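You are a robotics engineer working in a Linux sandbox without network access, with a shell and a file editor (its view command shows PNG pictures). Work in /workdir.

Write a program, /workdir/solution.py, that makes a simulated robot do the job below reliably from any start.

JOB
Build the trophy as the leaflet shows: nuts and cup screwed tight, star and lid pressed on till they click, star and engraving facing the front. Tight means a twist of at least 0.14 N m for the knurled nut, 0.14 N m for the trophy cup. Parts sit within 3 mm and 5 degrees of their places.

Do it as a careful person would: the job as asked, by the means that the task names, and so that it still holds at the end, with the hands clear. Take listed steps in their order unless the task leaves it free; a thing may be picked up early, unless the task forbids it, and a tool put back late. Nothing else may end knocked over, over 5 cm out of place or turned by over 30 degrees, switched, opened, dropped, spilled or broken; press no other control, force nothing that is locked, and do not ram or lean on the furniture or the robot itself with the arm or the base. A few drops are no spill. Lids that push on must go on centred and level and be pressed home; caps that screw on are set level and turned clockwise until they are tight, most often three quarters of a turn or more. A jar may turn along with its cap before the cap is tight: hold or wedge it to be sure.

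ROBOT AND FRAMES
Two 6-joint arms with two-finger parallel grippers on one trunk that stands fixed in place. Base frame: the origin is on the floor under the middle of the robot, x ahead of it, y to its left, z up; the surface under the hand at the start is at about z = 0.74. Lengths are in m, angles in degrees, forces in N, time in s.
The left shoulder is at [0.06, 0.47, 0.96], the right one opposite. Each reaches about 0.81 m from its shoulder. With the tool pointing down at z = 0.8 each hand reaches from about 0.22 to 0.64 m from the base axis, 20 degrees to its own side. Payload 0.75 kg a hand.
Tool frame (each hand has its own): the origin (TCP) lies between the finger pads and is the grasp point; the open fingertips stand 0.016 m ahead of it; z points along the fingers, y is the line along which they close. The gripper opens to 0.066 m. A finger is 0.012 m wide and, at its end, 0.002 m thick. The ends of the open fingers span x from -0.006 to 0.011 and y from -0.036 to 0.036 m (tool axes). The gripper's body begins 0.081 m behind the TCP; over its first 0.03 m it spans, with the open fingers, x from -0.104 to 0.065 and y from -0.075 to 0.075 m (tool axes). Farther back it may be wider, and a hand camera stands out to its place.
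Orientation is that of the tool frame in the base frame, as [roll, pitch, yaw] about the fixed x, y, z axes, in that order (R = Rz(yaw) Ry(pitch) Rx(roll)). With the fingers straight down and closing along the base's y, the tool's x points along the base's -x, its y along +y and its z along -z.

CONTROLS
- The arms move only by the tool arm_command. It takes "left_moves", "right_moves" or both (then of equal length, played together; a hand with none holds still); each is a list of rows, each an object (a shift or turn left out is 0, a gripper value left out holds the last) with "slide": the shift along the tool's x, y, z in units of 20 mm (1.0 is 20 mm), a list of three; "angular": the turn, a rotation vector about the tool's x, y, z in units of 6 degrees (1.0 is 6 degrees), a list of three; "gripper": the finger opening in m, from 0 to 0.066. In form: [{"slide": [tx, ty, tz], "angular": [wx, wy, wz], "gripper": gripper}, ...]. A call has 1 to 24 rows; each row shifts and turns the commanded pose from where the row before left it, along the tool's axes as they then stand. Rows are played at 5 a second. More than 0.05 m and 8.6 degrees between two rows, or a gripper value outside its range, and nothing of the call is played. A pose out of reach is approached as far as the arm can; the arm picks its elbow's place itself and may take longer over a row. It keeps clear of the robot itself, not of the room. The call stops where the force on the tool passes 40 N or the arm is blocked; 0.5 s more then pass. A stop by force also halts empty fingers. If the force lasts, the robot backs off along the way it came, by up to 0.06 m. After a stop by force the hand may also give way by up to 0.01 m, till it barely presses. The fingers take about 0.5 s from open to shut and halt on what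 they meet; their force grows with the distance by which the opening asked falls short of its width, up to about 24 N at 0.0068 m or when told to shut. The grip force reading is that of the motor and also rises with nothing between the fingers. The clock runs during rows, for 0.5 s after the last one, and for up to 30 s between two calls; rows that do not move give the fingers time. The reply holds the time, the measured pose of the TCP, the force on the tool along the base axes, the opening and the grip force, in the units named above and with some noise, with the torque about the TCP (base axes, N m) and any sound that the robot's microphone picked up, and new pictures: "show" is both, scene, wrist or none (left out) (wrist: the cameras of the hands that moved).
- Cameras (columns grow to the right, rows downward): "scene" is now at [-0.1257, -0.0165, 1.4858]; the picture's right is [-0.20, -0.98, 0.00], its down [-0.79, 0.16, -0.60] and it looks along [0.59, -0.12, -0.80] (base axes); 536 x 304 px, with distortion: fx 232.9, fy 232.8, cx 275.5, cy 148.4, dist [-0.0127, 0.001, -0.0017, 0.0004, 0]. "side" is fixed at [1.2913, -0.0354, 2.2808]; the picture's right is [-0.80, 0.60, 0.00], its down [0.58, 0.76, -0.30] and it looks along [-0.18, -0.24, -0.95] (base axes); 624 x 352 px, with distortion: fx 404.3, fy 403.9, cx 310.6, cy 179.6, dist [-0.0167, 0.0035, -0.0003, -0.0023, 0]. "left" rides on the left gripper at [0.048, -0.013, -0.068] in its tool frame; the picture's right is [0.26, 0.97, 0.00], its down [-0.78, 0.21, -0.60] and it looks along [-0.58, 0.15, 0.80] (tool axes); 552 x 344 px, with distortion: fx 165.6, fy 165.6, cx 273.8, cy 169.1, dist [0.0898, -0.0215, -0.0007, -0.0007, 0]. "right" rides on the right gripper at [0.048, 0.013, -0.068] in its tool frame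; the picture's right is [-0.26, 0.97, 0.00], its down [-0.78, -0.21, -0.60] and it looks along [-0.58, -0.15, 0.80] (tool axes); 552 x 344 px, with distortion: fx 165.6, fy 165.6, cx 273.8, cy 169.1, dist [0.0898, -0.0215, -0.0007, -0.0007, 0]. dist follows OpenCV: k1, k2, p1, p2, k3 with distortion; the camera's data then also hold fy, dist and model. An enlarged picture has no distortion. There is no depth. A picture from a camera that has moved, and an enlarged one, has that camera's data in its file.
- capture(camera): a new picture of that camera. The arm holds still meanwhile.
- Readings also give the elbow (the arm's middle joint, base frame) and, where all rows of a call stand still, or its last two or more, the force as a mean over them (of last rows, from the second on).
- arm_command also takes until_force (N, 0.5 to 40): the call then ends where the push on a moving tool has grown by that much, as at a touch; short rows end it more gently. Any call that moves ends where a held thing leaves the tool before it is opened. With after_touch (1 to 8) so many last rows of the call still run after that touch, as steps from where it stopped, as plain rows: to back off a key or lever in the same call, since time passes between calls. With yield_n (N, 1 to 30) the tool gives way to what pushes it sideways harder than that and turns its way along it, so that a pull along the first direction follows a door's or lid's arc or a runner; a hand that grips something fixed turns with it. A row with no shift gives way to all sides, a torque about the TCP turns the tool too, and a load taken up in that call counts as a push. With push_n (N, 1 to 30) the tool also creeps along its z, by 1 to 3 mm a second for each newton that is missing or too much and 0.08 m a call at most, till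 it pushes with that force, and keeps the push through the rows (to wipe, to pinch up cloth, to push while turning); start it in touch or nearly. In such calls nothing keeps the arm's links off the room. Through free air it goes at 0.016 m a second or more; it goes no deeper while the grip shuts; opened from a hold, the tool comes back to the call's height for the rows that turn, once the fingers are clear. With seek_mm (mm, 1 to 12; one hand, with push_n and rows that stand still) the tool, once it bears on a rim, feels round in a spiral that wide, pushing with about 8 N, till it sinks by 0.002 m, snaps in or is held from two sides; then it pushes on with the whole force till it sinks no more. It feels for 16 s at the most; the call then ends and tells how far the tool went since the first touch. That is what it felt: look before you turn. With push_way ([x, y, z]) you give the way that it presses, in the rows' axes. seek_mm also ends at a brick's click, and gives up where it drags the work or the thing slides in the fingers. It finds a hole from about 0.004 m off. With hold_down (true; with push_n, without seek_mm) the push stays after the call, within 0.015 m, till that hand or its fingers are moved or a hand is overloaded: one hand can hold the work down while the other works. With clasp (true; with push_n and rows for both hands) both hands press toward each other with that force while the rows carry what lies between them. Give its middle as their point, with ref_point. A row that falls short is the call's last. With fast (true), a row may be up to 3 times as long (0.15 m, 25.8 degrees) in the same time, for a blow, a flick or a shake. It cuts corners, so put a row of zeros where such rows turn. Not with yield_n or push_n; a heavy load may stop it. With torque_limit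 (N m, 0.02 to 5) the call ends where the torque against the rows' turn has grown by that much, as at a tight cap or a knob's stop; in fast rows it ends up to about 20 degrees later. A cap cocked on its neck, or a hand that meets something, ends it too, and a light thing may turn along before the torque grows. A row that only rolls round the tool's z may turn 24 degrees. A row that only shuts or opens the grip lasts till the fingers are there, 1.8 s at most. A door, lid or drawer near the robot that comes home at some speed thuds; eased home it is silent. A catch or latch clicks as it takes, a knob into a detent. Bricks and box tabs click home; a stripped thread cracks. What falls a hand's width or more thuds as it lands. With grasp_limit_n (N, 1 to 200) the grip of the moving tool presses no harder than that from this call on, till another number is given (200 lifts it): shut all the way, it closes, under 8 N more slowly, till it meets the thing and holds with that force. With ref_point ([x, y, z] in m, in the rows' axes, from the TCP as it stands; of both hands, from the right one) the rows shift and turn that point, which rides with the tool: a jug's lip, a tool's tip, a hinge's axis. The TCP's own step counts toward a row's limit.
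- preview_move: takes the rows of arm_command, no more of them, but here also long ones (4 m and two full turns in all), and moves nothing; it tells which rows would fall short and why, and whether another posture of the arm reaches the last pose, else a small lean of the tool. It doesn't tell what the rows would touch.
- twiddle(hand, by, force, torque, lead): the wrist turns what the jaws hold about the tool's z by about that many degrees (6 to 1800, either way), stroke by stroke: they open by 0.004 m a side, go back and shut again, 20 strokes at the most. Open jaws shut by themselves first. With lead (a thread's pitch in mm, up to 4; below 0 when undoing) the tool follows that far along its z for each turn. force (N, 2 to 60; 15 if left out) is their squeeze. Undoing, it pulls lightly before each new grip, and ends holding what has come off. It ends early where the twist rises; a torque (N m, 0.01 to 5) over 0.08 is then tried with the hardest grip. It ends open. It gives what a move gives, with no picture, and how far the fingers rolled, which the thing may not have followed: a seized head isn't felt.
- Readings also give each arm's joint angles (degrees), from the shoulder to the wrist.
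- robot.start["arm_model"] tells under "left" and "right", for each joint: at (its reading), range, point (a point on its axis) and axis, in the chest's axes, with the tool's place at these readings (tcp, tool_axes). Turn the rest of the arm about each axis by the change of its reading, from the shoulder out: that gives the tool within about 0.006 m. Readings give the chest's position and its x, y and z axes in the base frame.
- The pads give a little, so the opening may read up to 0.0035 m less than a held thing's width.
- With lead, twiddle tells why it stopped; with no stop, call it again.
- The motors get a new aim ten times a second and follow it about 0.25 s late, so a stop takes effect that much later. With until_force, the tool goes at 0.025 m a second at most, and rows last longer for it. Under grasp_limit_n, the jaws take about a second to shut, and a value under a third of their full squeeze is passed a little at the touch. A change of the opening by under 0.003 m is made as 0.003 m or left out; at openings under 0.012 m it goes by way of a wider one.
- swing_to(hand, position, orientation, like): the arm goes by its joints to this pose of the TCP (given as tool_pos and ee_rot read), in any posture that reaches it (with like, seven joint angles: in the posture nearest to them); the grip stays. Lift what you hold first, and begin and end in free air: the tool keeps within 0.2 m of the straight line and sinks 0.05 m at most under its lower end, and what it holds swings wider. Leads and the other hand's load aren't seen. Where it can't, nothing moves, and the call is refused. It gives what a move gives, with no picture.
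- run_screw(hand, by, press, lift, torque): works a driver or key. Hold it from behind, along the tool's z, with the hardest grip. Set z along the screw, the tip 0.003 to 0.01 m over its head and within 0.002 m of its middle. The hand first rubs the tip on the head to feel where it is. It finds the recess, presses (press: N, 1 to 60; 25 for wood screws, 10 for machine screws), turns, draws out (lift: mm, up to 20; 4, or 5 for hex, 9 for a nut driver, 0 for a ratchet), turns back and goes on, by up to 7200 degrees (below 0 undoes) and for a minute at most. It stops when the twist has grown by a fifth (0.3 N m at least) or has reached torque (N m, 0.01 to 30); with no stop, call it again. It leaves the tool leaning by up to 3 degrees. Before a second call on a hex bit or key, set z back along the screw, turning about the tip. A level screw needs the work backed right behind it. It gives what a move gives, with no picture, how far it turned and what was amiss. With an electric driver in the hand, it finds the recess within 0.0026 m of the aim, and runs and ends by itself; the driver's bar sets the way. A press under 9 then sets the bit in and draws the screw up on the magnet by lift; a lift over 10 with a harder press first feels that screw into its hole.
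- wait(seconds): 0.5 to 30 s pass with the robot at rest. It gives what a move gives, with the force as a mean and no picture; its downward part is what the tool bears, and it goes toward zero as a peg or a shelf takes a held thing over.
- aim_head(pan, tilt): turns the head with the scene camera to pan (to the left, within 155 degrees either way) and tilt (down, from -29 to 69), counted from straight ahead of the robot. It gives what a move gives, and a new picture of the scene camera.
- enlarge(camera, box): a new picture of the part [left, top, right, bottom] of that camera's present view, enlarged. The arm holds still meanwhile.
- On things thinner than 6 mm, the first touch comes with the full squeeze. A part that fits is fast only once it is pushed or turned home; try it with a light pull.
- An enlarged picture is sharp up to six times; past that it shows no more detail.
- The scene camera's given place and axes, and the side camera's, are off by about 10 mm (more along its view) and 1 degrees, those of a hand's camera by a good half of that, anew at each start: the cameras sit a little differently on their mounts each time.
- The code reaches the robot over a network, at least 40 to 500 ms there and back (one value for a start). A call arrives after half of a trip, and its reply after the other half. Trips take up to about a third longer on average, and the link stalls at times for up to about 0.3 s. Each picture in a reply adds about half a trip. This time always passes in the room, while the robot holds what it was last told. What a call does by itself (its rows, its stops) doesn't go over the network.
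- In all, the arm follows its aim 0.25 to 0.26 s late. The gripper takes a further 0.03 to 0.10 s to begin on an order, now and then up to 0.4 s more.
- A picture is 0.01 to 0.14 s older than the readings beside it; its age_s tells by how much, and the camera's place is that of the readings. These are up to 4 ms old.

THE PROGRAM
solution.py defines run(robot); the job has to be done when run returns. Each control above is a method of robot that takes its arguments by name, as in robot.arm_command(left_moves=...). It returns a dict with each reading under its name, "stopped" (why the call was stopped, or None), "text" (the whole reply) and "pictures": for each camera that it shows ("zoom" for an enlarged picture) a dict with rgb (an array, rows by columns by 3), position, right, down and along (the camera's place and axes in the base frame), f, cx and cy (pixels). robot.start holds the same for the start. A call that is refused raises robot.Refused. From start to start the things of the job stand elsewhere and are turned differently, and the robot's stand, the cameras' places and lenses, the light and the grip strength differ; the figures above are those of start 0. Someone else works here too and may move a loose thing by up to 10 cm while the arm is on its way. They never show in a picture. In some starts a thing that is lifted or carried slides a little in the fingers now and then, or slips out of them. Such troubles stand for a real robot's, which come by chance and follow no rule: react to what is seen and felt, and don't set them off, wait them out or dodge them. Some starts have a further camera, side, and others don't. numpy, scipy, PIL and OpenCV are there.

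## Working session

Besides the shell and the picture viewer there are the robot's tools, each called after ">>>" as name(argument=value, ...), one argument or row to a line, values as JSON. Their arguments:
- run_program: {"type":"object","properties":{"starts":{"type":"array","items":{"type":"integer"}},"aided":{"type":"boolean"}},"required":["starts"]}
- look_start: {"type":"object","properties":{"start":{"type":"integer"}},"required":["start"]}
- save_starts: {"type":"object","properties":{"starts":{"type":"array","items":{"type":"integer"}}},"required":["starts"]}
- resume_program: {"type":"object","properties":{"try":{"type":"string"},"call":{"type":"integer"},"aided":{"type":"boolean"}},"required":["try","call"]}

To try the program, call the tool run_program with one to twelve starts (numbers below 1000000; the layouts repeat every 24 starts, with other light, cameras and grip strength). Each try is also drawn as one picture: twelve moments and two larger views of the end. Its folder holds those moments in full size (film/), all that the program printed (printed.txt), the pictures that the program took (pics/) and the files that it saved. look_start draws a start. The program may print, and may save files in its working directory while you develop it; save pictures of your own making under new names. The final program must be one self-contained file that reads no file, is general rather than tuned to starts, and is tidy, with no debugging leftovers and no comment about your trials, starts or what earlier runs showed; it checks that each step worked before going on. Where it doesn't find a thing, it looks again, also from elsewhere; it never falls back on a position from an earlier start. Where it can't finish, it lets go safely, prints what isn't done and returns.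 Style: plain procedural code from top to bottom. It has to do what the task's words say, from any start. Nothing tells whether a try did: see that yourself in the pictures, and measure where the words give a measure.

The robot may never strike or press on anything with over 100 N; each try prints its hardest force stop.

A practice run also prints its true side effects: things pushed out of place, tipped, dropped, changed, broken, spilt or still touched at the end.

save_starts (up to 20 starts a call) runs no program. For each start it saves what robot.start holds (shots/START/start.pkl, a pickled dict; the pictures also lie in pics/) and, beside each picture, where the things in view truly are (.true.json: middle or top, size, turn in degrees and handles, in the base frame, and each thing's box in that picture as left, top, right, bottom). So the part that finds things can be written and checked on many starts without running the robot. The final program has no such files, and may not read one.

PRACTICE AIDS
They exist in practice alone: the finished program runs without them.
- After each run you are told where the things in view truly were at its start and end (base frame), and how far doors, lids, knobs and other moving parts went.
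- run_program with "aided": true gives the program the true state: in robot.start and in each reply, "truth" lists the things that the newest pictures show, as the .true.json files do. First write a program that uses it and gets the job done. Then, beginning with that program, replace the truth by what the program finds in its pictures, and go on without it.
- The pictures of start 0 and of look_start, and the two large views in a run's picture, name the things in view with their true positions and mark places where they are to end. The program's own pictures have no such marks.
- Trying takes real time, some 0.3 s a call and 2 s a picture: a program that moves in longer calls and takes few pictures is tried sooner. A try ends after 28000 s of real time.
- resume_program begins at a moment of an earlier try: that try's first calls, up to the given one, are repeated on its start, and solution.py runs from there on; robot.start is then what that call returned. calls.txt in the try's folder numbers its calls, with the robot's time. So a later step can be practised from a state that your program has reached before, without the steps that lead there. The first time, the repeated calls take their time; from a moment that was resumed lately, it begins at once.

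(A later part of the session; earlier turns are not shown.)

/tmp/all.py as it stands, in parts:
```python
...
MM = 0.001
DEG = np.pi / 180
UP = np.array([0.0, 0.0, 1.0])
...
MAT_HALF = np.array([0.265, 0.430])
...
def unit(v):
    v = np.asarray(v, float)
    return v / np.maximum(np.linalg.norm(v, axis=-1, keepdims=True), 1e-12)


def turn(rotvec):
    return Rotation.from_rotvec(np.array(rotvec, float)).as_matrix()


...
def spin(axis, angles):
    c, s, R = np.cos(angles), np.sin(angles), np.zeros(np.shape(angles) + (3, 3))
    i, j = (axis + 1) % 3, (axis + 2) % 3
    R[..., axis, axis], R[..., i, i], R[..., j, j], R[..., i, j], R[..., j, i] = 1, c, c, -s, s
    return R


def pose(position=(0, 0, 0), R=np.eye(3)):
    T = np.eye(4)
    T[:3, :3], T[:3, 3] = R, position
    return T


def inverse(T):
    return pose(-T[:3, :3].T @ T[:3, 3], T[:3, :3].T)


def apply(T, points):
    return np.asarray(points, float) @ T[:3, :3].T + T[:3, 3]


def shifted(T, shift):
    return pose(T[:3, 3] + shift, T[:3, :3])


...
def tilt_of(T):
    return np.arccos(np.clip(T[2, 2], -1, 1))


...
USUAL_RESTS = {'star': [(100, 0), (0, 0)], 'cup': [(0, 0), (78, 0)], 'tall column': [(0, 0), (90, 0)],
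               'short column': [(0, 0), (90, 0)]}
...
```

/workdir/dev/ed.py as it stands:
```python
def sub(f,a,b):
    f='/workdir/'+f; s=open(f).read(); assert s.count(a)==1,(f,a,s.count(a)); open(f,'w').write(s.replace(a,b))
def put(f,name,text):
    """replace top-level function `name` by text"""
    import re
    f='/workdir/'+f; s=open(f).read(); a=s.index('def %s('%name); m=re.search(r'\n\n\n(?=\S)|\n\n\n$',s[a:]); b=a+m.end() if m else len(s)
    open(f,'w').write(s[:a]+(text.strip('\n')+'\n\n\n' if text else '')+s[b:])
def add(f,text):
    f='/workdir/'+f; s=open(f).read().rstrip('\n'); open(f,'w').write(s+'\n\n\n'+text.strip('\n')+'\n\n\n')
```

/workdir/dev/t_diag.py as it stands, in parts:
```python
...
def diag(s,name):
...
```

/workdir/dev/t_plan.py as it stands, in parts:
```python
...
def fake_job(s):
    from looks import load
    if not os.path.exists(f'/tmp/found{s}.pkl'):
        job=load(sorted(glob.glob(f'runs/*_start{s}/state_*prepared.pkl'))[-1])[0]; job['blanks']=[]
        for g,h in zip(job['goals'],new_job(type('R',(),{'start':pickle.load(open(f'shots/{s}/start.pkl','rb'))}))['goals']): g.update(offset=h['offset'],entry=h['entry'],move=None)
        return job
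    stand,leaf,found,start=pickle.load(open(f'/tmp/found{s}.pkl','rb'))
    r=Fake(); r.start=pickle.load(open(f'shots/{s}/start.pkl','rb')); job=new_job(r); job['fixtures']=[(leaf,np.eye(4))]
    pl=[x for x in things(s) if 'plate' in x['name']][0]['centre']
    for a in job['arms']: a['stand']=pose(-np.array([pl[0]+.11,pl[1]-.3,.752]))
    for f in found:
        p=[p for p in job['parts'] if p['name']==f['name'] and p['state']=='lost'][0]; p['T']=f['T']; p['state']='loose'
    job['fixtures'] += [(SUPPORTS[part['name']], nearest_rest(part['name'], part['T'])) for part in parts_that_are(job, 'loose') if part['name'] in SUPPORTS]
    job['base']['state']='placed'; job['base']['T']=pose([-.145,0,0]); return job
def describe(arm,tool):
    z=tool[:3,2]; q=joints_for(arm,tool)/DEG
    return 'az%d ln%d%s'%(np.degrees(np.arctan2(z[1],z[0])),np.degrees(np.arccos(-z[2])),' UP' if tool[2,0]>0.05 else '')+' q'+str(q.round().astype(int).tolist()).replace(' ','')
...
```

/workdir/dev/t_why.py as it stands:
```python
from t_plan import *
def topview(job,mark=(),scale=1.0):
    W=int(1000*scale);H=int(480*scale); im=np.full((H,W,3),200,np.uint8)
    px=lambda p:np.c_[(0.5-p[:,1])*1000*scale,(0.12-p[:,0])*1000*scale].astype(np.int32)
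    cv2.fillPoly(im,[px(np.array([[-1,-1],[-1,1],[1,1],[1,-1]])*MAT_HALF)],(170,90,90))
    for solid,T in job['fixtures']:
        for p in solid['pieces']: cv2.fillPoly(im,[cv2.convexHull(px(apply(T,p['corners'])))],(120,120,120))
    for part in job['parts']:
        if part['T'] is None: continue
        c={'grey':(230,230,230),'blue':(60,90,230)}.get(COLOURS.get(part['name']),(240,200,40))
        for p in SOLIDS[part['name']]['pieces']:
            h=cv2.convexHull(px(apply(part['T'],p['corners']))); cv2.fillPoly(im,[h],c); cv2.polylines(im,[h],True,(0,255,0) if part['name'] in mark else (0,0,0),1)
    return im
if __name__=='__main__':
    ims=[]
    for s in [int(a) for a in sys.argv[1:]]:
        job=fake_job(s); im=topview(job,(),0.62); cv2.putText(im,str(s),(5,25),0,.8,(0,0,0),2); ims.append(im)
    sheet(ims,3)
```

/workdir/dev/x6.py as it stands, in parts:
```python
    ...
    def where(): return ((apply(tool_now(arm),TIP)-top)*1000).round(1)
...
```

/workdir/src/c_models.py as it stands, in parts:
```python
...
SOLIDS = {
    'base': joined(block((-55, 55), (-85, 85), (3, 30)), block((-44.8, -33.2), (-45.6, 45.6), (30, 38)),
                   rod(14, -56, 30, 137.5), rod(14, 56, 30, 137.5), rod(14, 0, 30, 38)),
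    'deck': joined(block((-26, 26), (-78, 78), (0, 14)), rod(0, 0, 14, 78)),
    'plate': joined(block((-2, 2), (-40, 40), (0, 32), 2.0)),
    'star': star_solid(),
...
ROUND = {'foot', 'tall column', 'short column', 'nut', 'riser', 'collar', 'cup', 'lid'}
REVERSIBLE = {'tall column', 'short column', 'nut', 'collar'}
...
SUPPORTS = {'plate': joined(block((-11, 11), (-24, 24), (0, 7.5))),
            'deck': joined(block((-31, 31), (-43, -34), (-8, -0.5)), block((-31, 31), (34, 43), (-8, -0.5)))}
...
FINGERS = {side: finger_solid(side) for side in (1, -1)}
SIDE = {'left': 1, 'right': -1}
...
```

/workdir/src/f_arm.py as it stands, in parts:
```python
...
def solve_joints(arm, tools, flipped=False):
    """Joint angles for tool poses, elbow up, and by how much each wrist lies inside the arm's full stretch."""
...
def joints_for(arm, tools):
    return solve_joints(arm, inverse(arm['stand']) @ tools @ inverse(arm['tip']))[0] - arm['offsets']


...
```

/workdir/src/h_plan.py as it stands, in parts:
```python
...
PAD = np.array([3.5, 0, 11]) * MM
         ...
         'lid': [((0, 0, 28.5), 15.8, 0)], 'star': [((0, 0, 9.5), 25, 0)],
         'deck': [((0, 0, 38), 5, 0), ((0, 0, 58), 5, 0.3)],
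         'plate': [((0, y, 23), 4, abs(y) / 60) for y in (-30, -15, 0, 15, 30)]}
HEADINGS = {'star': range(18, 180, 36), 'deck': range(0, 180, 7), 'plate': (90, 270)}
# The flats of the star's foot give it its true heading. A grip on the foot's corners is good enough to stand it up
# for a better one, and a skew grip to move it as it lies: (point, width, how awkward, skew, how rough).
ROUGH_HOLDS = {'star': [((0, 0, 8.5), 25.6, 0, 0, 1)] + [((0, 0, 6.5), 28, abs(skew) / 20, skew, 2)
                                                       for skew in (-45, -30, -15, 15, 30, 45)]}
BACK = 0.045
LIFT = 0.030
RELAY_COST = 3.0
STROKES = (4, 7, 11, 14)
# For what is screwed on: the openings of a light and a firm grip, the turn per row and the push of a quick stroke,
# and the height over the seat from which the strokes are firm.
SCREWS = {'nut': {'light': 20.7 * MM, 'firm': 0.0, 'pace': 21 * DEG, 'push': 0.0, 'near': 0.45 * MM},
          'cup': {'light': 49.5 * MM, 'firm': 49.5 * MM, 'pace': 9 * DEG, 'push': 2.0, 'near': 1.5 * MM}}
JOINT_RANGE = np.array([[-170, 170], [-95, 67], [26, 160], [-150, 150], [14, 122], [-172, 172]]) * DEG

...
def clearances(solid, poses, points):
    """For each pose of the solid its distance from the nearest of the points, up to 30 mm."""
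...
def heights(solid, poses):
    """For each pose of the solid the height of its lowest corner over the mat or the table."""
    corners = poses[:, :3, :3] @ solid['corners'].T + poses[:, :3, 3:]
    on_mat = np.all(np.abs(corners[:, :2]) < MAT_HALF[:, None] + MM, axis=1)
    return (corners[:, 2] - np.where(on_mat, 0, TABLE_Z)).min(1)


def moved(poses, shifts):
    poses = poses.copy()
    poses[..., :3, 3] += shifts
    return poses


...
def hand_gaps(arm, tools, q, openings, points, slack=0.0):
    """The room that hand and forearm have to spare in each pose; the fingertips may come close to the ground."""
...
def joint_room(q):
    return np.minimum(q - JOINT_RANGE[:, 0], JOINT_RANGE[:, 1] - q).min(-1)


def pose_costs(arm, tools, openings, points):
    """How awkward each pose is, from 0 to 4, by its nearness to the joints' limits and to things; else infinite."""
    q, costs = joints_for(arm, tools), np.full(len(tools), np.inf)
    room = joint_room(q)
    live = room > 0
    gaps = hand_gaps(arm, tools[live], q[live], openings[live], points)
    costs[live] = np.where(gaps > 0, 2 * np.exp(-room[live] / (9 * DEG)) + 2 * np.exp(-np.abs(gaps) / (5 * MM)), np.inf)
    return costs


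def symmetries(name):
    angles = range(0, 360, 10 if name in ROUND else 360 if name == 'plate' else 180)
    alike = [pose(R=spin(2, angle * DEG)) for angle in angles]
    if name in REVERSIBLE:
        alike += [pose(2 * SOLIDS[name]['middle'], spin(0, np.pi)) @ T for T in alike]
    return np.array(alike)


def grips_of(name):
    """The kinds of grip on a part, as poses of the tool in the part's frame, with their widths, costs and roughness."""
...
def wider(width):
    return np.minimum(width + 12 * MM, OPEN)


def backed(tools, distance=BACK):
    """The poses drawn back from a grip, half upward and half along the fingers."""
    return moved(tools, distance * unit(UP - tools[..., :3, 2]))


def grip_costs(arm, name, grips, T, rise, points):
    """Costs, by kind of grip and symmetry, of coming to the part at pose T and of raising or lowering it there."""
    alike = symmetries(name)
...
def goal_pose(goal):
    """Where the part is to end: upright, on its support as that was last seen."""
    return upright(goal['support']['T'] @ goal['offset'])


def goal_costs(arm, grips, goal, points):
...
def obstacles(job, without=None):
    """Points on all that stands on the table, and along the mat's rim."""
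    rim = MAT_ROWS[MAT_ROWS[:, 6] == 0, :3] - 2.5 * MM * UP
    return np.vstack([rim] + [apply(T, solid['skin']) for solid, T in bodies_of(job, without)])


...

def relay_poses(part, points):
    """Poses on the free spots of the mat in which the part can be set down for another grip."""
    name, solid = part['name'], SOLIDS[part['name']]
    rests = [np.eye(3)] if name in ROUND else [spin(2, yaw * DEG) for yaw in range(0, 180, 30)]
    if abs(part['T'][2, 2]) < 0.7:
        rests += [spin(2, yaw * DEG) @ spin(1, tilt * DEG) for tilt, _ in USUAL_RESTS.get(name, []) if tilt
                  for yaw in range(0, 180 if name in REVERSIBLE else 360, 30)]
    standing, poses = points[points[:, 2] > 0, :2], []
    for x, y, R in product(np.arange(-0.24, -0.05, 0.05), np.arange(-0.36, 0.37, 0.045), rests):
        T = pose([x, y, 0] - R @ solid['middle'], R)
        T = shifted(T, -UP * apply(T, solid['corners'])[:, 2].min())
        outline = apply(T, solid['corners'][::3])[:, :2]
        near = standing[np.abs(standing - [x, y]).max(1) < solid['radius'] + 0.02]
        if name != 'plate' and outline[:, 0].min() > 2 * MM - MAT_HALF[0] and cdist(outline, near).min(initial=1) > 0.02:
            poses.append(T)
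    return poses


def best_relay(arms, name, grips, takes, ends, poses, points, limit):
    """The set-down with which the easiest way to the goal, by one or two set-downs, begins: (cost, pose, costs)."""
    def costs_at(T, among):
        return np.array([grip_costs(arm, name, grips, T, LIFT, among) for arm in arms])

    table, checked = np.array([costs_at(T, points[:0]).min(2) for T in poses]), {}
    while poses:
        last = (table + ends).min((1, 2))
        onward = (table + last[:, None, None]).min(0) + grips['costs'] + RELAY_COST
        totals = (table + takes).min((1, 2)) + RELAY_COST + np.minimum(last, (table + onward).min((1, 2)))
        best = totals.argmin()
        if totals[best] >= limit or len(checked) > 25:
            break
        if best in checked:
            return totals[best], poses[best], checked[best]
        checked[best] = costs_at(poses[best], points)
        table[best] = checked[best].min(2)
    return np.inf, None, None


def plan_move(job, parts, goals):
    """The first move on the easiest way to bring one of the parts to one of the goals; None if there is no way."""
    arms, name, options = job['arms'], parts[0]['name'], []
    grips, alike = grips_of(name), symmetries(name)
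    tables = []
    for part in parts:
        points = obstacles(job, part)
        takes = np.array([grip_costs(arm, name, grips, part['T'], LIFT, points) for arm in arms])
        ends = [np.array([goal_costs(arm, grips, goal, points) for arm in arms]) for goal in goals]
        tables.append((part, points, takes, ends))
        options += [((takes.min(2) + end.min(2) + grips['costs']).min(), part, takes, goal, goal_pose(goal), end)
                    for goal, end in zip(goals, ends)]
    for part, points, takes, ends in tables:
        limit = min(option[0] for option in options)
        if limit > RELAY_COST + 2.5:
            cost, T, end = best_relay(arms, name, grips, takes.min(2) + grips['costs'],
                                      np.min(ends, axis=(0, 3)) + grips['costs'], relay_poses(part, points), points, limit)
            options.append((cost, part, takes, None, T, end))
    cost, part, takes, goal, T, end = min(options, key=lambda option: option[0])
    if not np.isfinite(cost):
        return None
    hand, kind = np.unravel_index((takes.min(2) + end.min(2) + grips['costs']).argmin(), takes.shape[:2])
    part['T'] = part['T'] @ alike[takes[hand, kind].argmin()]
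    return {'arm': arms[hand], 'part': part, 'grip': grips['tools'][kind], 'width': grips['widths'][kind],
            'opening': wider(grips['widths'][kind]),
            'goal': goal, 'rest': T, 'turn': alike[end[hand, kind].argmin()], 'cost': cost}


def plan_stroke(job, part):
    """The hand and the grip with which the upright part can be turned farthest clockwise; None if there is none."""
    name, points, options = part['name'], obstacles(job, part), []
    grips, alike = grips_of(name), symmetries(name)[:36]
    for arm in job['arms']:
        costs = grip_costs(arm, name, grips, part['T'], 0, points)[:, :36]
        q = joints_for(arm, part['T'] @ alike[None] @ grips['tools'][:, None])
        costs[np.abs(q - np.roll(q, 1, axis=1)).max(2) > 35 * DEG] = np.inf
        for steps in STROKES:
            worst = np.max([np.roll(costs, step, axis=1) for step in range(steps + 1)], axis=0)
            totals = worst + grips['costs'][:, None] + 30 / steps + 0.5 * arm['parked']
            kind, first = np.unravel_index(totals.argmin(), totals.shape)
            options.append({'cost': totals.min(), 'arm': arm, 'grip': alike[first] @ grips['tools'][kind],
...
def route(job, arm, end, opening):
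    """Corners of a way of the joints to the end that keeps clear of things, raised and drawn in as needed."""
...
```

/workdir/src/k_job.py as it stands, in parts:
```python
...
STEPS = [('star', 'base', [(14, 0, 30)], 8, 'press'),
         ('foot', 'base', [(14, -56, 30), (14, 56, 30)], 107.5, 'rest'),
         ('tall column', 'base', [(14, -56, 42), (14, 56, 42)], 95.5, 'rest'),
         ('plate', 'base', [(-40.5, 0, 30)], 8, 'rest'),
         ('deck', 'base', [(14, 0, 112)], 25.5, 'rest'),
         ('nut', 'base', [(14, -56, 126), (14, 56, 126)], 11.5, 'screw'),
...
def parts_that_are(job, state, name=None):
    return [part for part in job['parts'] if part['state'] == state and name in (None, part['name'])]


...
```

```bash
cd /workdir; ./py - <<'EOF'
from ed import *
f='src/h_plan.py'
sub(f,"JOINT_RANGE = np.array([[-170, 170], [-95, 67],","JOINT_RANGE = np.array([[-170, 170], [-95, 67],")
put(f,'pose_costs','''
def pose_costs(arm, tools, openings, points):
    """How awkward each pose is, from 0 to 5, by its nearness to the joints' limits and to things; else infinite."""
    q, costs = joints_for(arm, tools), np.full(len(tools), np.inf)
    room = joint_room(q)
    live = room > -1.5 * DEG
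    gaps = hand_gaps(arm, tools[live], q[live], openings[live], points, 0.7 * MM)
    prices = 2 * np.exp(-room[live] / (9 * DEG)) + 2.3 * np.exp(-np.abs(gaps) / (5 * MM))
    costs[live] = np.where(gaps > 0, prices, np.inf)
    return costs
''')
put(f,'relay_poses','''
def relay_poses(part, points):
    """Poses on the free spots of the mat in which the part can be set down, each with a cost for its crowding."""
    name, solid = part['name'], SOLIDS[part['name']]
    rests = [np.eye(3)] if name in ROUND else [spin(2, yaw * DEG) for yaw in range(0, 180, 30)]
    if abs(part['T'][2, 2]) < 0.7:
        rests += [spin(2, yaw * DEG) @ spin(1, tilt * DEG) for tilt, _ in USUAL_RESTS.get(name, []) if tilt
                  for yaw in range(0, 180 if name in REVERSIBLE else 360, 30)]
    standing, poses = points[points[:, 2] > 0, :2], []
    for x, y, R in product(np.arange(-0.235, -0.05, 0.045), np.arange(-0.36, 0.37, 0.045), rests):
        T = pose([x, y, 0] - R @ solid['middle'], R)
        T = shifted(T, -UP * apply(T, solid['corners'])[:, 2].min())
        outline = apply(T, solid['corners'][::3])[:, :2]
        gap = cdist(outline, standing[np.abs(standing - [x, y]).max(1) < solid['radius'] + 0.08]).min(initial=0.08)
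        if name != 'plate' and outline[:, 0].min() > 2 * MM - MAT_HALF[0] and gap > 0.018:
            poses.append((T, 3 * np.exp(-gap / 0.025)))
    return poses
''')
put(f,'best_relay','''
def best_relay(job, part, grips, takes, ends, points):
    """The set-down with which the easiest way to the ends, by one or two set-downs, begins: (cost, pose, costs).

    All spots are rated as if they were free, and only the most promising ones are then checked for room."""
    def costs_at(spot, among):
        return np.array([grip_costs(arm, part['name'], grips, spot[0], LIFT, among) for arm in job['arms']]) + spot[1]

    spots, checked, best = relay_poses(part, points), {}, (np.inf, None, None)
    table = np.array([costs_at(spot, points[:0]).min(2) for spot in spots])
    while len(checked) < min(len(spots), 60 if best[1] is None else 14):
        last = (table + ends).min((1, 2))
        onward = (table + last[:, None, None]).min(0) + grips['costs'] + RELAY_COST
        totals = (table + takes).min((1, 2)) + RELAY_COST + np.minimum(last, (table + onward).min((1, 2)))
        best = min([(totals[k], spots[k][0], checked[k]) for k in checked if np.isfinite(totals[k])],
                   key=lambda option: option[0], default=(np.inf, None, None))
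        totals[list(checked)] = np.inf
        if totals.min() >= best[0]:
            break
        checked[totals.argmin()] = costs_at(spots[totals.argmin()], points)
        table[totals.argmin()] = checked[totals.argmin()].min(2)
    return best


def take_costs(job, part, grips, points):
    return np.array([grip_costs(arm, part['name'], grips, part['T'], LIFT, points) for arm in job['arms']])


def chosen_move(job, grips, cost, part, takes, goal, T, ends):
    """The hand and the grip for the move, and the way round that the part goes; None if there is no such move."""
    if not np.isfinite(cost):
        return None
    alike = symmetries(part['name'])
    hand, kind = np.unravel_index((takes.min(2) + ends.min(2) + grips['costs']).argmin(), takes.shape[:2])
    part['T'] = part['T'] @ alike[takes[hand, kind].argmin()]
    return {'arm': job['arms'][hand], 'part': part, 'grip': grips['tools'][kind], 'width': grips['widths'][kind],
            'opening': wider(grips['widths'][kind]), 'rough': grips['rough'][kind] > 1,
            'goal': goal, 'rest': T, 'turn': alike[ends[hand, kind].argmin()], 'cost': cost}
''')
put(f,'plan_move','''
def plan_move(job, parts, goals):
    """The first move on the easiest way to bring one of the parts to one of the goals; None if there is no way."""
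    grips, options, tables = grips_of(parts[0]['name']), [], []
    for part in parts:
        points = obstacles(job, part)
        takes = take_costs(job, part, grips, points)
        ends = [np.array([goal_costs(arm, grips, goal, points) for arm in job['arms']]) for goal in goals]
        tables.append((part, points, takes, np.min(ends, axis=(0, 3)) + grips['costs']))
        options += [((takes.min(2) + end.min(2) + grips['costs']).min(), part, takes, goal, goal_pose(goal), end)
                    for goal, end in zip(goals, ends)]
    for part, points, takes, ends in tables:
        if min(option[0] for option in options) > RELAY_COST + 4:
            cost, T, end = best_relay(job, part, grips, takes.min(2) + grips['costs'], ends, points)
            options.append((cost, part, takes, None, T, end))
    return chosen_move(job, grips, *min(options, key=lambda option: option[0]))


def plan_aside(job, part):
    """A move that sets the part down on a free spot away from where it is; None if there is no way."""
    grips, points = grips_of(part['name']), obstacles(job, part)
    takes, taken = take_costs(job, part, grips, points), apply(part['T'], SOLIDS[part['name']]['skin'])
    cost, T, end = best_relay(job, part, grips, takes.min(2) + grips['costs'], grips['costs'], np.vstack([points, taken]))
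    return chosen_move(job, grips, cost, part, takes, None, T, end)


def foreseen(job, name):
    """The job as it will stand when the parts of this name have their turn."""
    parts = {id(part): dict(part) for part in job['parts']}
    for goal in job['goals'][:[goal['name'] for goal in job['goals']].index(name)]:
        if not goal['done']:
            part = next(part for part in parts.values() if part['name'] == goal['name'] and part['state'] != 'placed')
            part.update(T=goal_pose(dict(goal, support=parts[id(goal['support'])])), state='placed')
    return dict(job, parts=list(parts.values()))


def hardship(job, part, gone=None):
    """The cost of the easiest grip on the part, as things stand or with one of them gone."""
    rest = dict(job, parts=[other for other in job['parts'] if other['T'] is not part['T'] and other is not gone])
    grips = grips_of(part['name'])
    return (take_costs(job, part, grips, obstacles(rest)).min(2) + grips['costs']).min()


def neighbours(job, part):
    """The loose parts near this one that could be set aside, the nearest first."""
    others = [(np.linalg.norm((other['T'] - part['T'])[:2, 3]), k) for k, other in enumerate(job['parts'])
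              if other['state'] == 'loose' and other is not part and other['name'] not in SUPPORTS]
    return [job['parts'][k] for gap, k in sorted(others) if gap < 0.2]


def hindrance(job, part):
    """What to set aside so that the part can be taken at its turn: itself, a part in its way, or nothing."""
    later = hardship(foreseen(job, part['name']), part)
    if later < 4.5:
        return None
    if hardship(job, part) < later - 1:
        return part
    return next((other for other in neighbours(job, part)
                 if hardship(job, part, other) < later - 1 and np.isfinite(hardship(job, other))), None)
''')
EOF
cat > dev/t_plan2.py <<'EOF'
from t_plan import *
def fake_do(job,m,out,verbose):
    arm,part=m['arm'],m['part']; name=part['name']; a=part['T']@m['grip']; T=m['rest']@m['turn']; b=T@m['grip']; msg=''
    for other in job['arms']:
        if other is not arm: other['q']=solve_joints(other,pose([0.28,0.52*SIDE[other['hand']],1.05],np.diag([-1,1,-1])))[0]
    c=route(job,arm,joints_for(arm,backed(a)),wider(m['width'])); msg+=' r%s'%(c and len(c))
    arm['q']=joints_for(arm,shifted(a,LIFT*UP)); arm['held']=part; part['state']='held'; part['in hand']=inverse(m['grip'])
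    c=route(job,arm,joints_for(arm,shifted(b,UP*(m['goal']['entry']+.012 if m['goal'] else LIFT))),m['width']); msg+=' r%s'%(c and len(c))
    arm['q']=joints_for(arm,backed(b)); arm['held']=None
    if verbose: print(' ',name,arm['hand'][0],'%.1f'%m['cost'],'h%d'%(apply(m['grip'],PAD)[2]*1000),'rough'*int(m['rough']),describe(arm,a),'->',describe(arm,b),'' if m['goal'] else 'RELAY %s t%d'%((T[:2,3]*1000).round(),tilt_of(T)/DEG),msg)
    out.append('%s%s%.1f%s'%(name[:4],arm['hand'][0].upper() if m['goal'] else '~',m['cost'],' NOROUTE' if 'None' in msg else ''))
    part['T']=m['rest']; part['state']='placed' if m['goal'] else 'loose'
    if m['goal']: m['goal']['done']=True
def plan_all(job,verbose=True):
    out=[]
    for part in parts_that_are(job,'loose'):
        for _ in range(3):
            h=hindrance(job,part); m=h and plan_aside(job,h)
            if not m:
                if h: out.append('NOASIDE '+h['name'])
                break
            out.append('aside:'); fake_do(job,m,out,verbose)
    for name,*_ in STEPS:
        for n in range(8):
            goals=[g for g in job['goals'] if g['name']==name and not g['done']]
            if not goals: break
            if not parts_that_are(job,'loose',name): out.append('LOST '+name); break
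            m=plan_move(job,parts_that_are(job,'loose',name),goals)
            if m is None: out.append('NO '+name); break
            fake_do(job,m,out,verbose)
        for g in job['goals']:
            if g['name']==name and not g['done']:
                p=[p for p in job['parts'] if p['name']==name and p['state']!='placed'][0]; p['T']=goal_pose(g); p['state']='placed'; g['done']=True
    return out
def brief(out): return ' '.join(o for o in out if not(o[-4] in 'LR' and o[-2]=='.' and float(o[-3:])<4.6 and not o.startswith('star')))
if __name__=='__main__':
    for s in [int(a) for a in sys.argv[1:]]:
        t=time.time(); print(s,brief(plan_all(fake_job(s),len(sys.argv)<4)),'%.0fs'%(time.time()-t),flush=True)
EOF
(OMP_NUM_THREADS=1 ./py dev/t_plan2.py 0 1 2 3 4 5 6 7 8 9 > /tmp/pa.txt 2>&1 &) ; OMP_NUM_THREADS=1 timeout 570 ./py dev/t_plan2.py 10 11 12 13 14 15 16 17 18 19 > /tmp/pb.txt 2>&1; cat /tmp/pa.txt /tmp/pb.txt
```

```text
0 aside: rise~10.7 starR6.4 platL5.5 76s
1 aside: shor~7.4 star~11.7 starR3.5 platL4.7 106s
2 aside: tall~6.8 star~9.9 starL3.6 cupR5.9 115s
3 aside: foot~10.2 starL3.9 88s
4 star~13.1 starL4.6 89s
5 starL6.2 67s
10 starL4.7 77s
11 NO star NO foot cupR5.2 77s
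12 star~9.5 starL3.3 footL4.6 79s
13 starL4.9 cupR4.9 74s
14 starL4.2 73s
15 starL3.3 NO foot shorR4.9 74s
16 star~11.0 starL4.4 79s
```

```bash
cd /workdir; cat > dev/t_diag3.py <<'EOF'
from t_diag import *
def scan_star(s,gone=()):
    job=fake_job(s); part=parts_that_are(job,'loose','star')[0]
    for p in job['parts']:
        if p['name'] in gone: p['state']='lost'
    g=grips_of('star'); 
    for label,pts in (('all',obstacles(job,part)),('free',np.zeros((0,3)))):
        t=take_costs(job,part,g,pts); print(s,label,np.isfinite(t).sum((1,2)),(t.min(2)+g['costs']).min())
    T=part['T']; tools=(T@symmetries('star')[None]@g['tools'][:,None]).reshape(-1,4,4); w=np.repeat(g['widths'],2)
    for arm in job['arms']:
        q=joints_for(arm,tools); room=joint_room(q)/DEG; live=np.nonzero(room>-6)[0]
        if not len(live): continue
        gaps=hand_gaps(arm,tools[live],q[live],wider(w[live]),obstacles(job,part),10*MM)/MM-10
        free=hand_gaps(arm,tools[live],q[live],wider(w[live]),np.zeros((0,3)),10*MM)/MM-10
        for k in np.argsort(-np.minimum(gaps,room[live]))[:6]: print('   ',arm['hand'],'rough',g['rough'][live[k]//2],'room %.1f gap %.1f free %.1f'%(room[live[k]],gaps[k],free[k]),describe(arm,tools[live[k]]))
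scan_star(11); scan_star(19); scan_star(4)
EOF
./py dev/t_diag3.py; cat /tmp/pa.txt | tail -4
```

```text
11 all [0 0] inf
11 free [2 0] 4.989295885800926
    left rough 2 room 3.0 gap 14.2 free 40.1 az-59 ln37 q[-27,64,46,-30,41,43]
    left rough 0 room 0.3 gap 20.9 free 37.4 az-65 ln35 q[-26,67,40,-30,48,91]
    left rough 0 room 0.2 gap 3.4 free 31.0 az-65 ln35 UP q[-26,67,41,-31,48,-88]
    left rough 0 room 0.2 gap 5.4 free 40.4 az-61 ln32 UP q[-27,67,39,-24,48,-94]
    left rough 0 room 0.1 gap 12.8 free 32.0 az-69 ln39 q[-25,67,41,-37,48,97]
    left rough 2 room 0.1 gap 13.7 free 45.9 az-60 ln33 q[-28,67,39,-24,48,37]
19 all [0 0] inf
19 free [7 0] 3.6860463864022917
    left rough 2 room -5.4 gap -1.7 free 41.7 az-44 ln37 q[-39,72,29,-4,43,4]
    left rough 2 room -1.1 gap -6.0 free 35.7 az-44 ln41 q[-39,68,39,-6,33,6]
    left rough 1 room -2.6 gap -7.3 free 6.0 az-69 ln56 q[-32,70,45,-65,35,88]
    left rough 1 room -2.5 gap -7.5 free -5.0 az-68 ln48 UP q[-33,69,42,-46,37,-109]
    left rough 1 room -3.0 gap -9.2 free 13.7 az-68 ln52 q[-32,70,41,-54,36,77]
    left rough 0 room 3.1 gap -10.2 free 16.9 az-48 ln49 q[-38,64,52,-27,18,62]
    right rough 0 room -3.3 gap -10.3 free -10.3 az51 ln57 q[38,65,55,79,11,-165]
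    right rough 0 room -2.8 gap -11.0 free -11.0 az18 ln57 UP q[49,70,46,-69,27,-13]
    right rough 0 room -4.0 gap -11.4 free -11.4 az13 ln57 q[49,71,44,-68,32,166]
    right rough 0 room -2.6 gap -11.5 free -11.5 az51 ln57 UP q[38,66,55,76,11,18]
    right rough 0 room 0.9 gap -11.9 free -11.9 az56 ln58 q[37,66,54,81,16,-167]
    right rough 0 room -5.4 gap -12.9 free -12.9 az13 ln57 UP q[50,72,41,-67,33,-15]
4 all [3 0] 4.030311728760767
4 free [21  0] 2.0791778299013837
    left rough 0 room 4.1 gap 3.3 free 32.8 az-26 ln44 q[-38,63,52,22,22,-53]
    left rough 0 room 2.8 gap 4.8 free 38.6 az-28 ln41 q[-37,64,47,12,28,-43]
    left rough 2 room 2.6 gap 1.7 free 21.4 az-16 ln48 q[-41,64,51,47,26,-56]
    left rough 2 room 1.1 gap 2.7 free 28.2 az-15 ln45 q[-40,66,46,35,31,-44]
    left rough 2 room 1.0 gap 2.9 free 34.8 az-26 ln40 q[-38,66,43,13,32,-10]
    left rough 0 room 0.7 gap 7.1 free 44.2 az-31 ln37 q[-36,66,41,5,35,-36]
2 aside: tall~6.8 star~9.9 starL3.6 cupR5.9 115s
3 aside: foot~10.2 starL3.9 88s
4 star~13.1 starL4.6 89s
5 starL6.2 67s
```

```bash
cd /workdir; ./py - <<'EOF'
from ed import *
f='src/h_plan.py'
sub(f,"""ROUGH_HOLDS = {'star': [((0, 0, 8.5), 25.6, 0, 0, 1)] + [((0, 0, 6.5), 28, abs(skew) / 20, skew, 2)
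                                                       for skew in (-45, -30, -15, 15, 30, 45)]}
""","""ROUGH_HOLDS = {'star': [((0, 0, 8.5), 25.6, 0, 0, 1)] + [
    ((x, 0, 6.5), width, 0.5 + skew / 45, way * skew, 2) for way in (1, -1)
    for x, width, skew in ((0, 27, 15), (0, 27, 30), (-10, 23, 45), (-11, 21, 60), (-11, 18, 75), (-11, 16, 90))]}
""")
sub(f,"'plate': (90, 270)}","'plate': (90, 270),\n            'foot': (0, 5), 'riser': (0, 5), 'collar': (0, 5)}")
put(f,'backed','''
def backed(tools, distance=BACK):
    """The poses drawn back from a grip: upward, and also along the fingers where these lean far."""
    fingers = tools[..., :3, 2]
    share = np.clip(4 * np.linalg.norm(fingers[..., :2], axis=-1, keepdims=True) - 2.3, 0, 1)
    return moved(tools, distance * unit(UP - share * fingers))
''')
EOF
cat > dev/t_h.py <<'EOF'
from t_plan2 import *
for s in [int(a) for a in sys.argv[1:]]:
    job=fake_job(s); o=[]; t=time.time()
    for p in parts_that_are(job,'loose'):
        later=hardship(foreseen(job,p['name']),p)
        if later>3.3:
            h=hindrance(job,p); o.append('%s later %.1f now %.1f -> %s'%(p['name'],later,hardship(job,p),h and h['name']))
    print(s,'; '.join(o),'%.0fs'%(time.time()-t),flush=True)
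EOF
(OMP_NUM_THREADS=1 ./py dev/t_h.py 0 1 2 3 4 5 6 7 8 9 > /tmp/pa.txt 2>&1 &) ; OMP_NUM_THREADS=1 timeout 570 ./py dev/t_h.py 10 11 12 13 14 15 16 17 18 19 > /tmp/pb.txt 2>&1; sleep 5; cat /tmp/pa.txt /tmp/pb.txt
```

```text
0 riser later inf now 3.7 -> riser 24s
1 short column later inf now 2.2 -> short column 31s
2 foot later inf now inf -> tall column 29s
3 foot later 3.5 now 3.2 -> None 27s
4 star later 3.7 now 3.7 -> None 33s
5  29s
6  30s
7 short column later inf now 2.2 -> short column 32s
8  25s
9  25s
allL5.3 104s
9 starL4.4 LOST nut 76s
10  34s
11 star later 4.9 now 4.9 -> None; foot later inf now inf -> None 35s
12  26s
13 cup later 3.5 now 3.5 -> None 33s
14  30s
15 foot later inf now 3.8 -> foot 25s
16  25s
17  33s
18  29s
19 star later inf now inf -> None 27s
```

```bash
cd /workdir; pkill -f t_plan2; cat > dev/t_diag4.py <<'EOF'
from t_diag import *
def scan(s,name,gone=()):
    job=fake_job(s); part=max(parts_that_are(job,'loose',name),key=lambda p:p['T'][0,3])
    for p in job['parts']:
        if p['name'] in gone: p['state']='lost'
    g=grips_of(name); al=symmetries(name); n=len(al); pts=obstacles(job,part); print(s,name,[ (a['stand'][:2,3]*1000).round() for a in job['arms']])
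    T=part['T']; tools=(T@al[None]@g['tools'][:,None]).reshape(-1,4,4); w=np.repeat(g['widths'],n); own=apply(T,SOLIDS[name]['skin'])
    for arm in job['arms']:
        q=joints_for(arm,tools); room=joint_room(q)/DEG; live=np.nonzero(room>-4)[0]
        if not len(live): continue
        tl,ql,wl=tools[live],q[live],wider(w[live])
        ground=np.minimum(*[heights(FINGERS[sd],moved(tl,sd*tl[:,:3,1]*wl[:,None]/2)) for sd in FINGERS])/MM
        gaps=hand_gaps(arm,tl,ql,wl,pts,10*MM)/MM-10; og=hand_gaps(arm,tl,ql,wl,own,10*MM)/MM-10
        bg=np.min([hand_gaps(arm,backed(tl,b),joints_for(arm,backed(tl,b)),wl,pts,10*MM)/MM-10 for b in (.015,.03,.045)],0)
        for k in np.argsort(-np.min([gaps,room[live]+1.5,ground,bg],0))[:6]: print('   ',arm['hand'],'w%d'%(w[live[k]]*1000),'room %.1f gap %.1f back %.1f own %.1f ground %.1f'%(room[live[k]],gaps[k],bg[k],og[k],ground[k]),describe(arm,tl[k]))
if __name__=='__main__':
    scan(19,'star'); scan(11,'foot',['star']); scan(11,'star'); scan(2,'foot',['tall column'])
EOF
./py dev/t_diag4.py
```

```text
19 star [array([-650.,   22.]), array([-651.,   17.])]
    left w25 room -2.6 gap -7.3 back -0.6 own 3.8 ground 5.7 az-69 ln56 q[-32,70,45,-65,35,88]
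    left w25 room -2.5 gap -7.5 back -5.2 own -5.0 ground 4.5 az-68 ln48 UP q[-33,69,42,-46,37,-109]
    left w25 room -3.0 gap -9.2 back -4.7 own 3.8 ground 5.6 az-68 ln52 q[-32,70,41,-54,36,77]
    left w25 room -2.8 gap -10.6 back -2.4 own -1.6 ground 5.8 az-69 ln60 q[-31,70,47,-75,35,99]
    left w25 room 2.2 gap -11.0 back -10.6 own -11.0 ground -0.2 az-56 ln63 q[-35,65,60,-105,22,141]
    left w25 room -3.4 gap -12.0 back -3.9 own -9.2 ground 6.0 az-69 ln64 q[-31,70,49,-85,36,108]
    right w25 room 0.3 gap -13.5 back -12.4 own -13.5 ground -8.1 az56 ln58 UP q[36,67,53,78,17,15]
    right w18 room -2.8 gap -13.8 back -9.8 own 0.5 ground 13.7 az21 ln43 UP q[46,70,36,-30,36,-151]
    right w25 room -2.8 gap -11.0 back -13.8 own -11.0 ground -7.9 az18 ln57 UP q[49,70,46,-69,27,-13]
    right w21 room -2.7 gap -14.6 back -8.1 own 0.0 ground 14.3 az35 ln41 q[43,70,34,-9,35,-2]
    right w25 room -1.1 gap -15.6 back -12.4 own -15.6 ground -8.2 az60 ln59 UP q[35,68,51,78,22,15]
    right w25 room -0.4 gap -13.7 back -16.1 own -13.7 ground -8.0 az60 ln59 q[36,67,52,80,21,-167]
11 foot [array([-655.,   15.]), array([-655.,   15.])]
    left w46 room -2.9 gap -3.7 back -3.7 own 3.9 ground 0.7 az-29 ln31 q[-40,70,33,7,46,-13]
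    left w46 room -2.4 gap -6.0 back -6.0 own 3.8 ground 0.8 az-35 ln31 q[-39,69,34,3,45,-5]
    left w46 room 0.3 gap -6.0 back -6.2 own 3.8 ground 0.7 az-24 ln35 q[-41,67,41,15,38,-24]
    left w46 room -1.7 gap -6.9 back -6.9 own 3.8 ground 0.1 az-24 ln31 UP q[-41,69,36,12,45,159]
    left w46 room -2.1 gap -8.0 back -0.7 own 4.0 ground 0.8 az-70 ln43 q[-31,69,40,-41,42,63]
    left w46 room 5.2 gap -8.1 back -4.9 own 4.0 ground 0.9 az-55 ln51 q[-33,62,60,-64,19,77]
    right w46 room -4.0 gap -10.6 back -12.0 own 3.0 ground 0.9 az39 ln56 q[43,71,44,-17,10,19]
    right w46 room -3.8 gap -28.3 back -19.8 own -28.3 ground -0.2 az34 ln56 UP q[45,71,45,-43,12,-132]
    right w46 room -3.7 gap -28.5 back -33.6 own -28.5 ground -0.2 az49 ln56 UP q[40,71,45,42,12,133]
    right w46 room -3.7 gap -48.0 back -35.3 own -48.0 ground 0.1 az34 ln64 UP q[45,71,50,-117,10,-58]
    right w46 room -3.9 gap -48.2 back -35.5 own -48.2 ground 0.1 az49 ln64 UP q[40,71,50,119,10,57]
11 star [array([-655.,   15.]), array([-655.,   15.])]
    left w21 room 9.7 gap 21.9 back 21.9 own 0.3 ground 14.0 az-46 ln40 UP q[-30,57,60,-25,25,-153]
    left w18 room 9.4 gap 21.4 back 21.4 own 1.8 ground 14.6 az-33 ln38 q[-33,58,58,0,26,-11]
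    left w21 room 9.0 gap 22.0 back 22.0 own 0.6 ground 14.8 az-46 ln40 q[-30,58,58,-24,27,25]
    left w23 room 8.6 gap 16.9 back 19.2 own 1.2 ground 14.5 az-57 ln53 q[-26,58,65,-73,26,87]
    left w23 room 8.6 gap 15.3 back 17.2 own 1.2 ground 14.6 az-56 ln57 q[-25,58,67,-88,26,101]
    left w23 room 8.3 gap 16.9 back 22.0 own 1.5 ground 14.4 az-57 ln49 q[-26,59,62,-59,28,73]
2 foot [array([-650.,   14.]), array([-655.,   11.])]
    right w46 room 0.6 gap 5.7 back 9.1 own 4.0 ground 0.8 az22 ln48 q[33,60,63,-40,15,45]
    right w46 room -0.6 gap 11.2 back 19.0 own 3.8 ground 0.7 az17 ln32 q[33,68,38,-13,46,22]
    right w46 room 0.2 gap 12.3 back 12.3 own 3.9 ground 0.7 az22 ln32 q[32,67,40,-9,44,14]
    right w46 room 4.9 gap 0.9 back 4.7 own 3.9 ground 0.7 az52 ln48 q[25,62,57,52,27,-70]
    right w46 room 0.6 gap 10.0 back 18.3 own 3.8 ground 0.7 az27 ln32 q[32,66,40,-5,43,6]
    right w46 room 3.3 gap 2.1 back 6.3 own 4.0 ground 0.7 az57 ln48 q[24,64,54,52,33,-73]
```

```bash
cd /workdir; ./py - <<'EOF'
from ed import *
f='src/h_plan.py'
sub(f,"""         'deck': [((0, 0, 38), 5, 0), ((0, 0, 58), 5, 0.3)],
""","""         'deck': [((0, 0, 38), 5, 0), ((0, 0, 58), 5, 0.3)], 'base': [((14, 0, 38.3), 5, 0)],
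""")
sub(f,"'foot': (0, 5),","'base': range(-90, 91, 6), 'foot': (0, 5),")
sub(f,"360 if name == 'plate' else 180)","360 if name in ('plate', 'base') else 180)")
sub(f,"RELAY_COST = 3.0\n","RELAY_COST = 3.0\nHARD = 4.5\nBASE_SHIFTS = np.array([(0, 0), (-35, 0), (-55, 0), (-25, 40), (-25, -40), (0, 50), (0, -50)]) * MM\n")
sub(f,"""# For what is screwed on: the openings of a light and a firm grip, the turn per row and the push of a quick stroke,
# and the height over the seat from which the strokes are firm.
SCREWS = {'nut': {'light': 20.7 * MM, 'firm': 0.0, 'pace': 21 * DEG, 'push': 0.0, 'near': 0.45 * MM},
          'cup': {'light': 49.5 * MM, 'firm': 49.5 * MM, 'pace': 9 * DEG, 'push': 2.0, 'near': 1.5 * MM}}
""","""# For what is screwed on: the opening, the turn per row and the push of a quick stroke; the height over the seat from
# which the strokes are firm, their opening, the twist beyond the joints' friction that ends them, and the turn after.
SCREWS = {'nut': {'light': 20.7 * MM, 'pace': 21 * DEG, 'push': 0.0,
                  'near': 0.45 * MM, 'firm': 0.0, 'limit': 0.07, 'after': 18 * DEG},
          'cup': {'light': 49.5 * MM, 'pace': 9 * DEG, 'push': 2.0,
                  'near': 1.3 * MM, 'firm': 49.5 * MM, 'limit': 0.15, 'after': 7 * DEG}}
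""")
sub(f,"def relay_poses(part, points):","def relay_poses(job, part, points):")
sub(f,"""        if name != 'plate' and outline[:, 0].min() > 2 * MM - MAT_HALF[0] and gap > 0.018:
""","""        if outline[:, 0].min() > 2 * MM - MAT_HALF[0] and gap > 0.018 and abs(y - job['home'][1, 3]) > 0.105 + solid['radius']:
""")
sub(f,"    standing, poses = points[points[:, 2] > 0, :2], []\n    for x, y, R in product(np.arange(-0.235, -0.05, 0.045), np.arange(-0.36, 0.37, 0.045), rests):",
"    standing, poses = points[points[:, 2] > 0, :2], []\n    for x, y, R in product(np.arange(-0.235, -0.05, 0.045), np.arange(-0.385, 0.39, 0.035), rests * (name != 'plate')):")
sub(f,"spots, checked, best = relay_poses(part, points)","spots, checked, best = relay_poses(job, part, points)")
put(f,'take_costs','''
def take_costs(job, part, grips, points):
    """Costs of taking the part, by hand, kind of grip and symmetry; what is like a grip that failed costs more."""
    costs = np.array([grip_costs(arm, part['name'], grips, part['T'], LIFT, points) for arm in job['arms']])
    tools = part['T'] @ symmetries(part['name'])[None] @ grips['tools'][:, None]
    for failed in job['failures']:
        costs += 1.5 * np.exp(-np.sum(((tools - failed)[..., :3, 2:] / [0.35, 0.025]) ** 2, axis=(-2, -1)))
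    return costs
''')
put(f,'hardship','''
def hardship(job, part, gone=(), shift=(0, 0)):
    """The cost of the easiest grip on the part, as things stand or with some of them gone and the base shifted."""
    others = [dict(other, T=shifted(other['T'], np.r_[shift, 0])) if other is job['base'] else other
              for other in job['parts'] if all(other['T'] is not one['T'] for one in [part, *gone])]
    grips = grips_of(part['name'])
    return (take_costs(job, part, grips, obstacles(dict(job, parts=others))).min(2) + grips['costs']).min()
''')
put(f,'hindrance','''
def run_over(job, shift):
    """The loose parts that the base would touch if it were shifted so."""
    poses = np.array([shifted(job['base']['T'], share * np.r_[shift, 0]) for share in (0.33, 0.67, 1)])
    return [part for part in job['parts'] if part['state'] == 'loose' and np.any(shift)
            and clearances(SOLIDS['base'], poses, apply(part['T'], SOLIDS[part['name']]['skin'])).min() < 7 * MM]


def plan_clearing(job, part):
    """How to get at a part that will be hard to take at its turn: which parts to set aside first, and how far to shift
    the base while the part itself is set aside. None if there is no need or no way."""
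    best = (hardship(foreseen(job, part['name']), part), None)
    near, bare = neighbours(job, part)[:3], not any(goal['move'] for goal in job['goals'])
    for shift, gone in product(BASE_SHIFTS[:None if bare else 1], [[]] + [[other] for other in near] + [near]):
        gone = gone + [other for other in run_over(job, shift) if all(other is not one for one in gone)]
        toil = 0.5 + 0.7 * len(gone) + 1.5 * np.any(shift) + 20 * abs(shift[1])
        if best[0] > max(HARD, toil + 2) and all(other is not part and other['name'] not in SUPPORTS for other in gone):
            best = min(best, (toil + hardship(job, part, gone, shift), (gone, shift)), key=lambda option: option[0])
    return best[1]


def plan_drag(job, T):
    """The hand and the grip with which the base can be dragged by its peg to pose T; None if there is none."""
    base, grips, points = job['base'], grips_of('base'), obstacles(job, job['base'])
    takes, ends = (np.array([grip_costs(arm, 'base', grips, at, 0, points) for arm in job['arms']]) for at in (base['T'], T))
    return chosen_move(job, grips, (takes + ends).min(), base, takes, None, T, ends)
''')
sub('dev/t_plan.py',"        return job\n","        job['home']=job['base']['T']; job['failures']=[]\n        return job\n")
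sub('dev/t_plan.py',"job['base']['T']=pose([-.145,0,0]); return job","job['home']=job['base']['T']=pose([-.145,0,0]); job['failures']=[]; return job")
sub('dev/t_plan2.py',"""        for _ in range(3):
            h=hindrance(job,part); m=h and plan_aside(job,h)
            if not m:
                if h: out.append('NOASIDE '+h['name'])
                break
            out.append('aside:'); fake_do(job,m,out,verbose)
""","""        c=plan_clearing(job,part)
        if c is None: continue
        gone,shift=c; out.append('[%s %s %s'%(part['name'],[g['name'] for g in gone],shift*1000))
        for h in gone+[part]:
            if h is part and np.any(shift):
                m=plan_drag(job,shifted(job['home'],np.r_[shift,0])); out.append('drag %.1f %s'%(m['cost'],describe(m['arm'],job['home']@m['grip'])) if m else 'NODRAG'); job['base']['T']=shifted(job['home'],np.r_[shift,0])
            elif h is part and hardship(foreseen(job,part['name']),part)<HARD: break
            m=plan_aside(job,h)
            if m: fake_do(job,m,out,verbose)
            else: out.append('NOASIDE')
        job['base']['T']=job['home']; out.append(']')
    if 'ONLY' in os.environ: return out
""")
sub('dev/t_plan2.py',"not(o[-4] in 'LR'","not(len(o)>4 and o[-4] in 'LR'")
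EOF
(ONLY=1 OMP_NUM_THREADS=1 ./py dev/t_plan2.py 0 1 2 3 7 > /tmp/pa.txt 2>&1 &) ; ONLY=1 OMP_NUM_THREADS=1 timeout 570 ./py dev/t_plan2.py 11 19 15 > /tmp/pb.txt 2>&1; sleep 5; cat /tmp/pa.txt /tmp/pb.txt
```

```text
0 [riser [] [0. 0.] rise~9.5 ] 43s
1 [short column [] [0. 0.] shor~7.3 ] 39s
2 [foot ['tall column'] [0. 0.] tall~6.7 ] 67s
3  17s
11 [foot [] [-55.   0.] drag 3.9 az24 ln64 q[52,51,85,-122,30,139] foot~8.0 ] 54s
19 [star ['tall column'] [-55.   0.] tall~6.5 drag 3.9 az24 ln64 q[53,51,85,-122,30,141] star~10.3 ] 93s
15 [foot [] [0. 0.] foot~10.0 ] 46s
```

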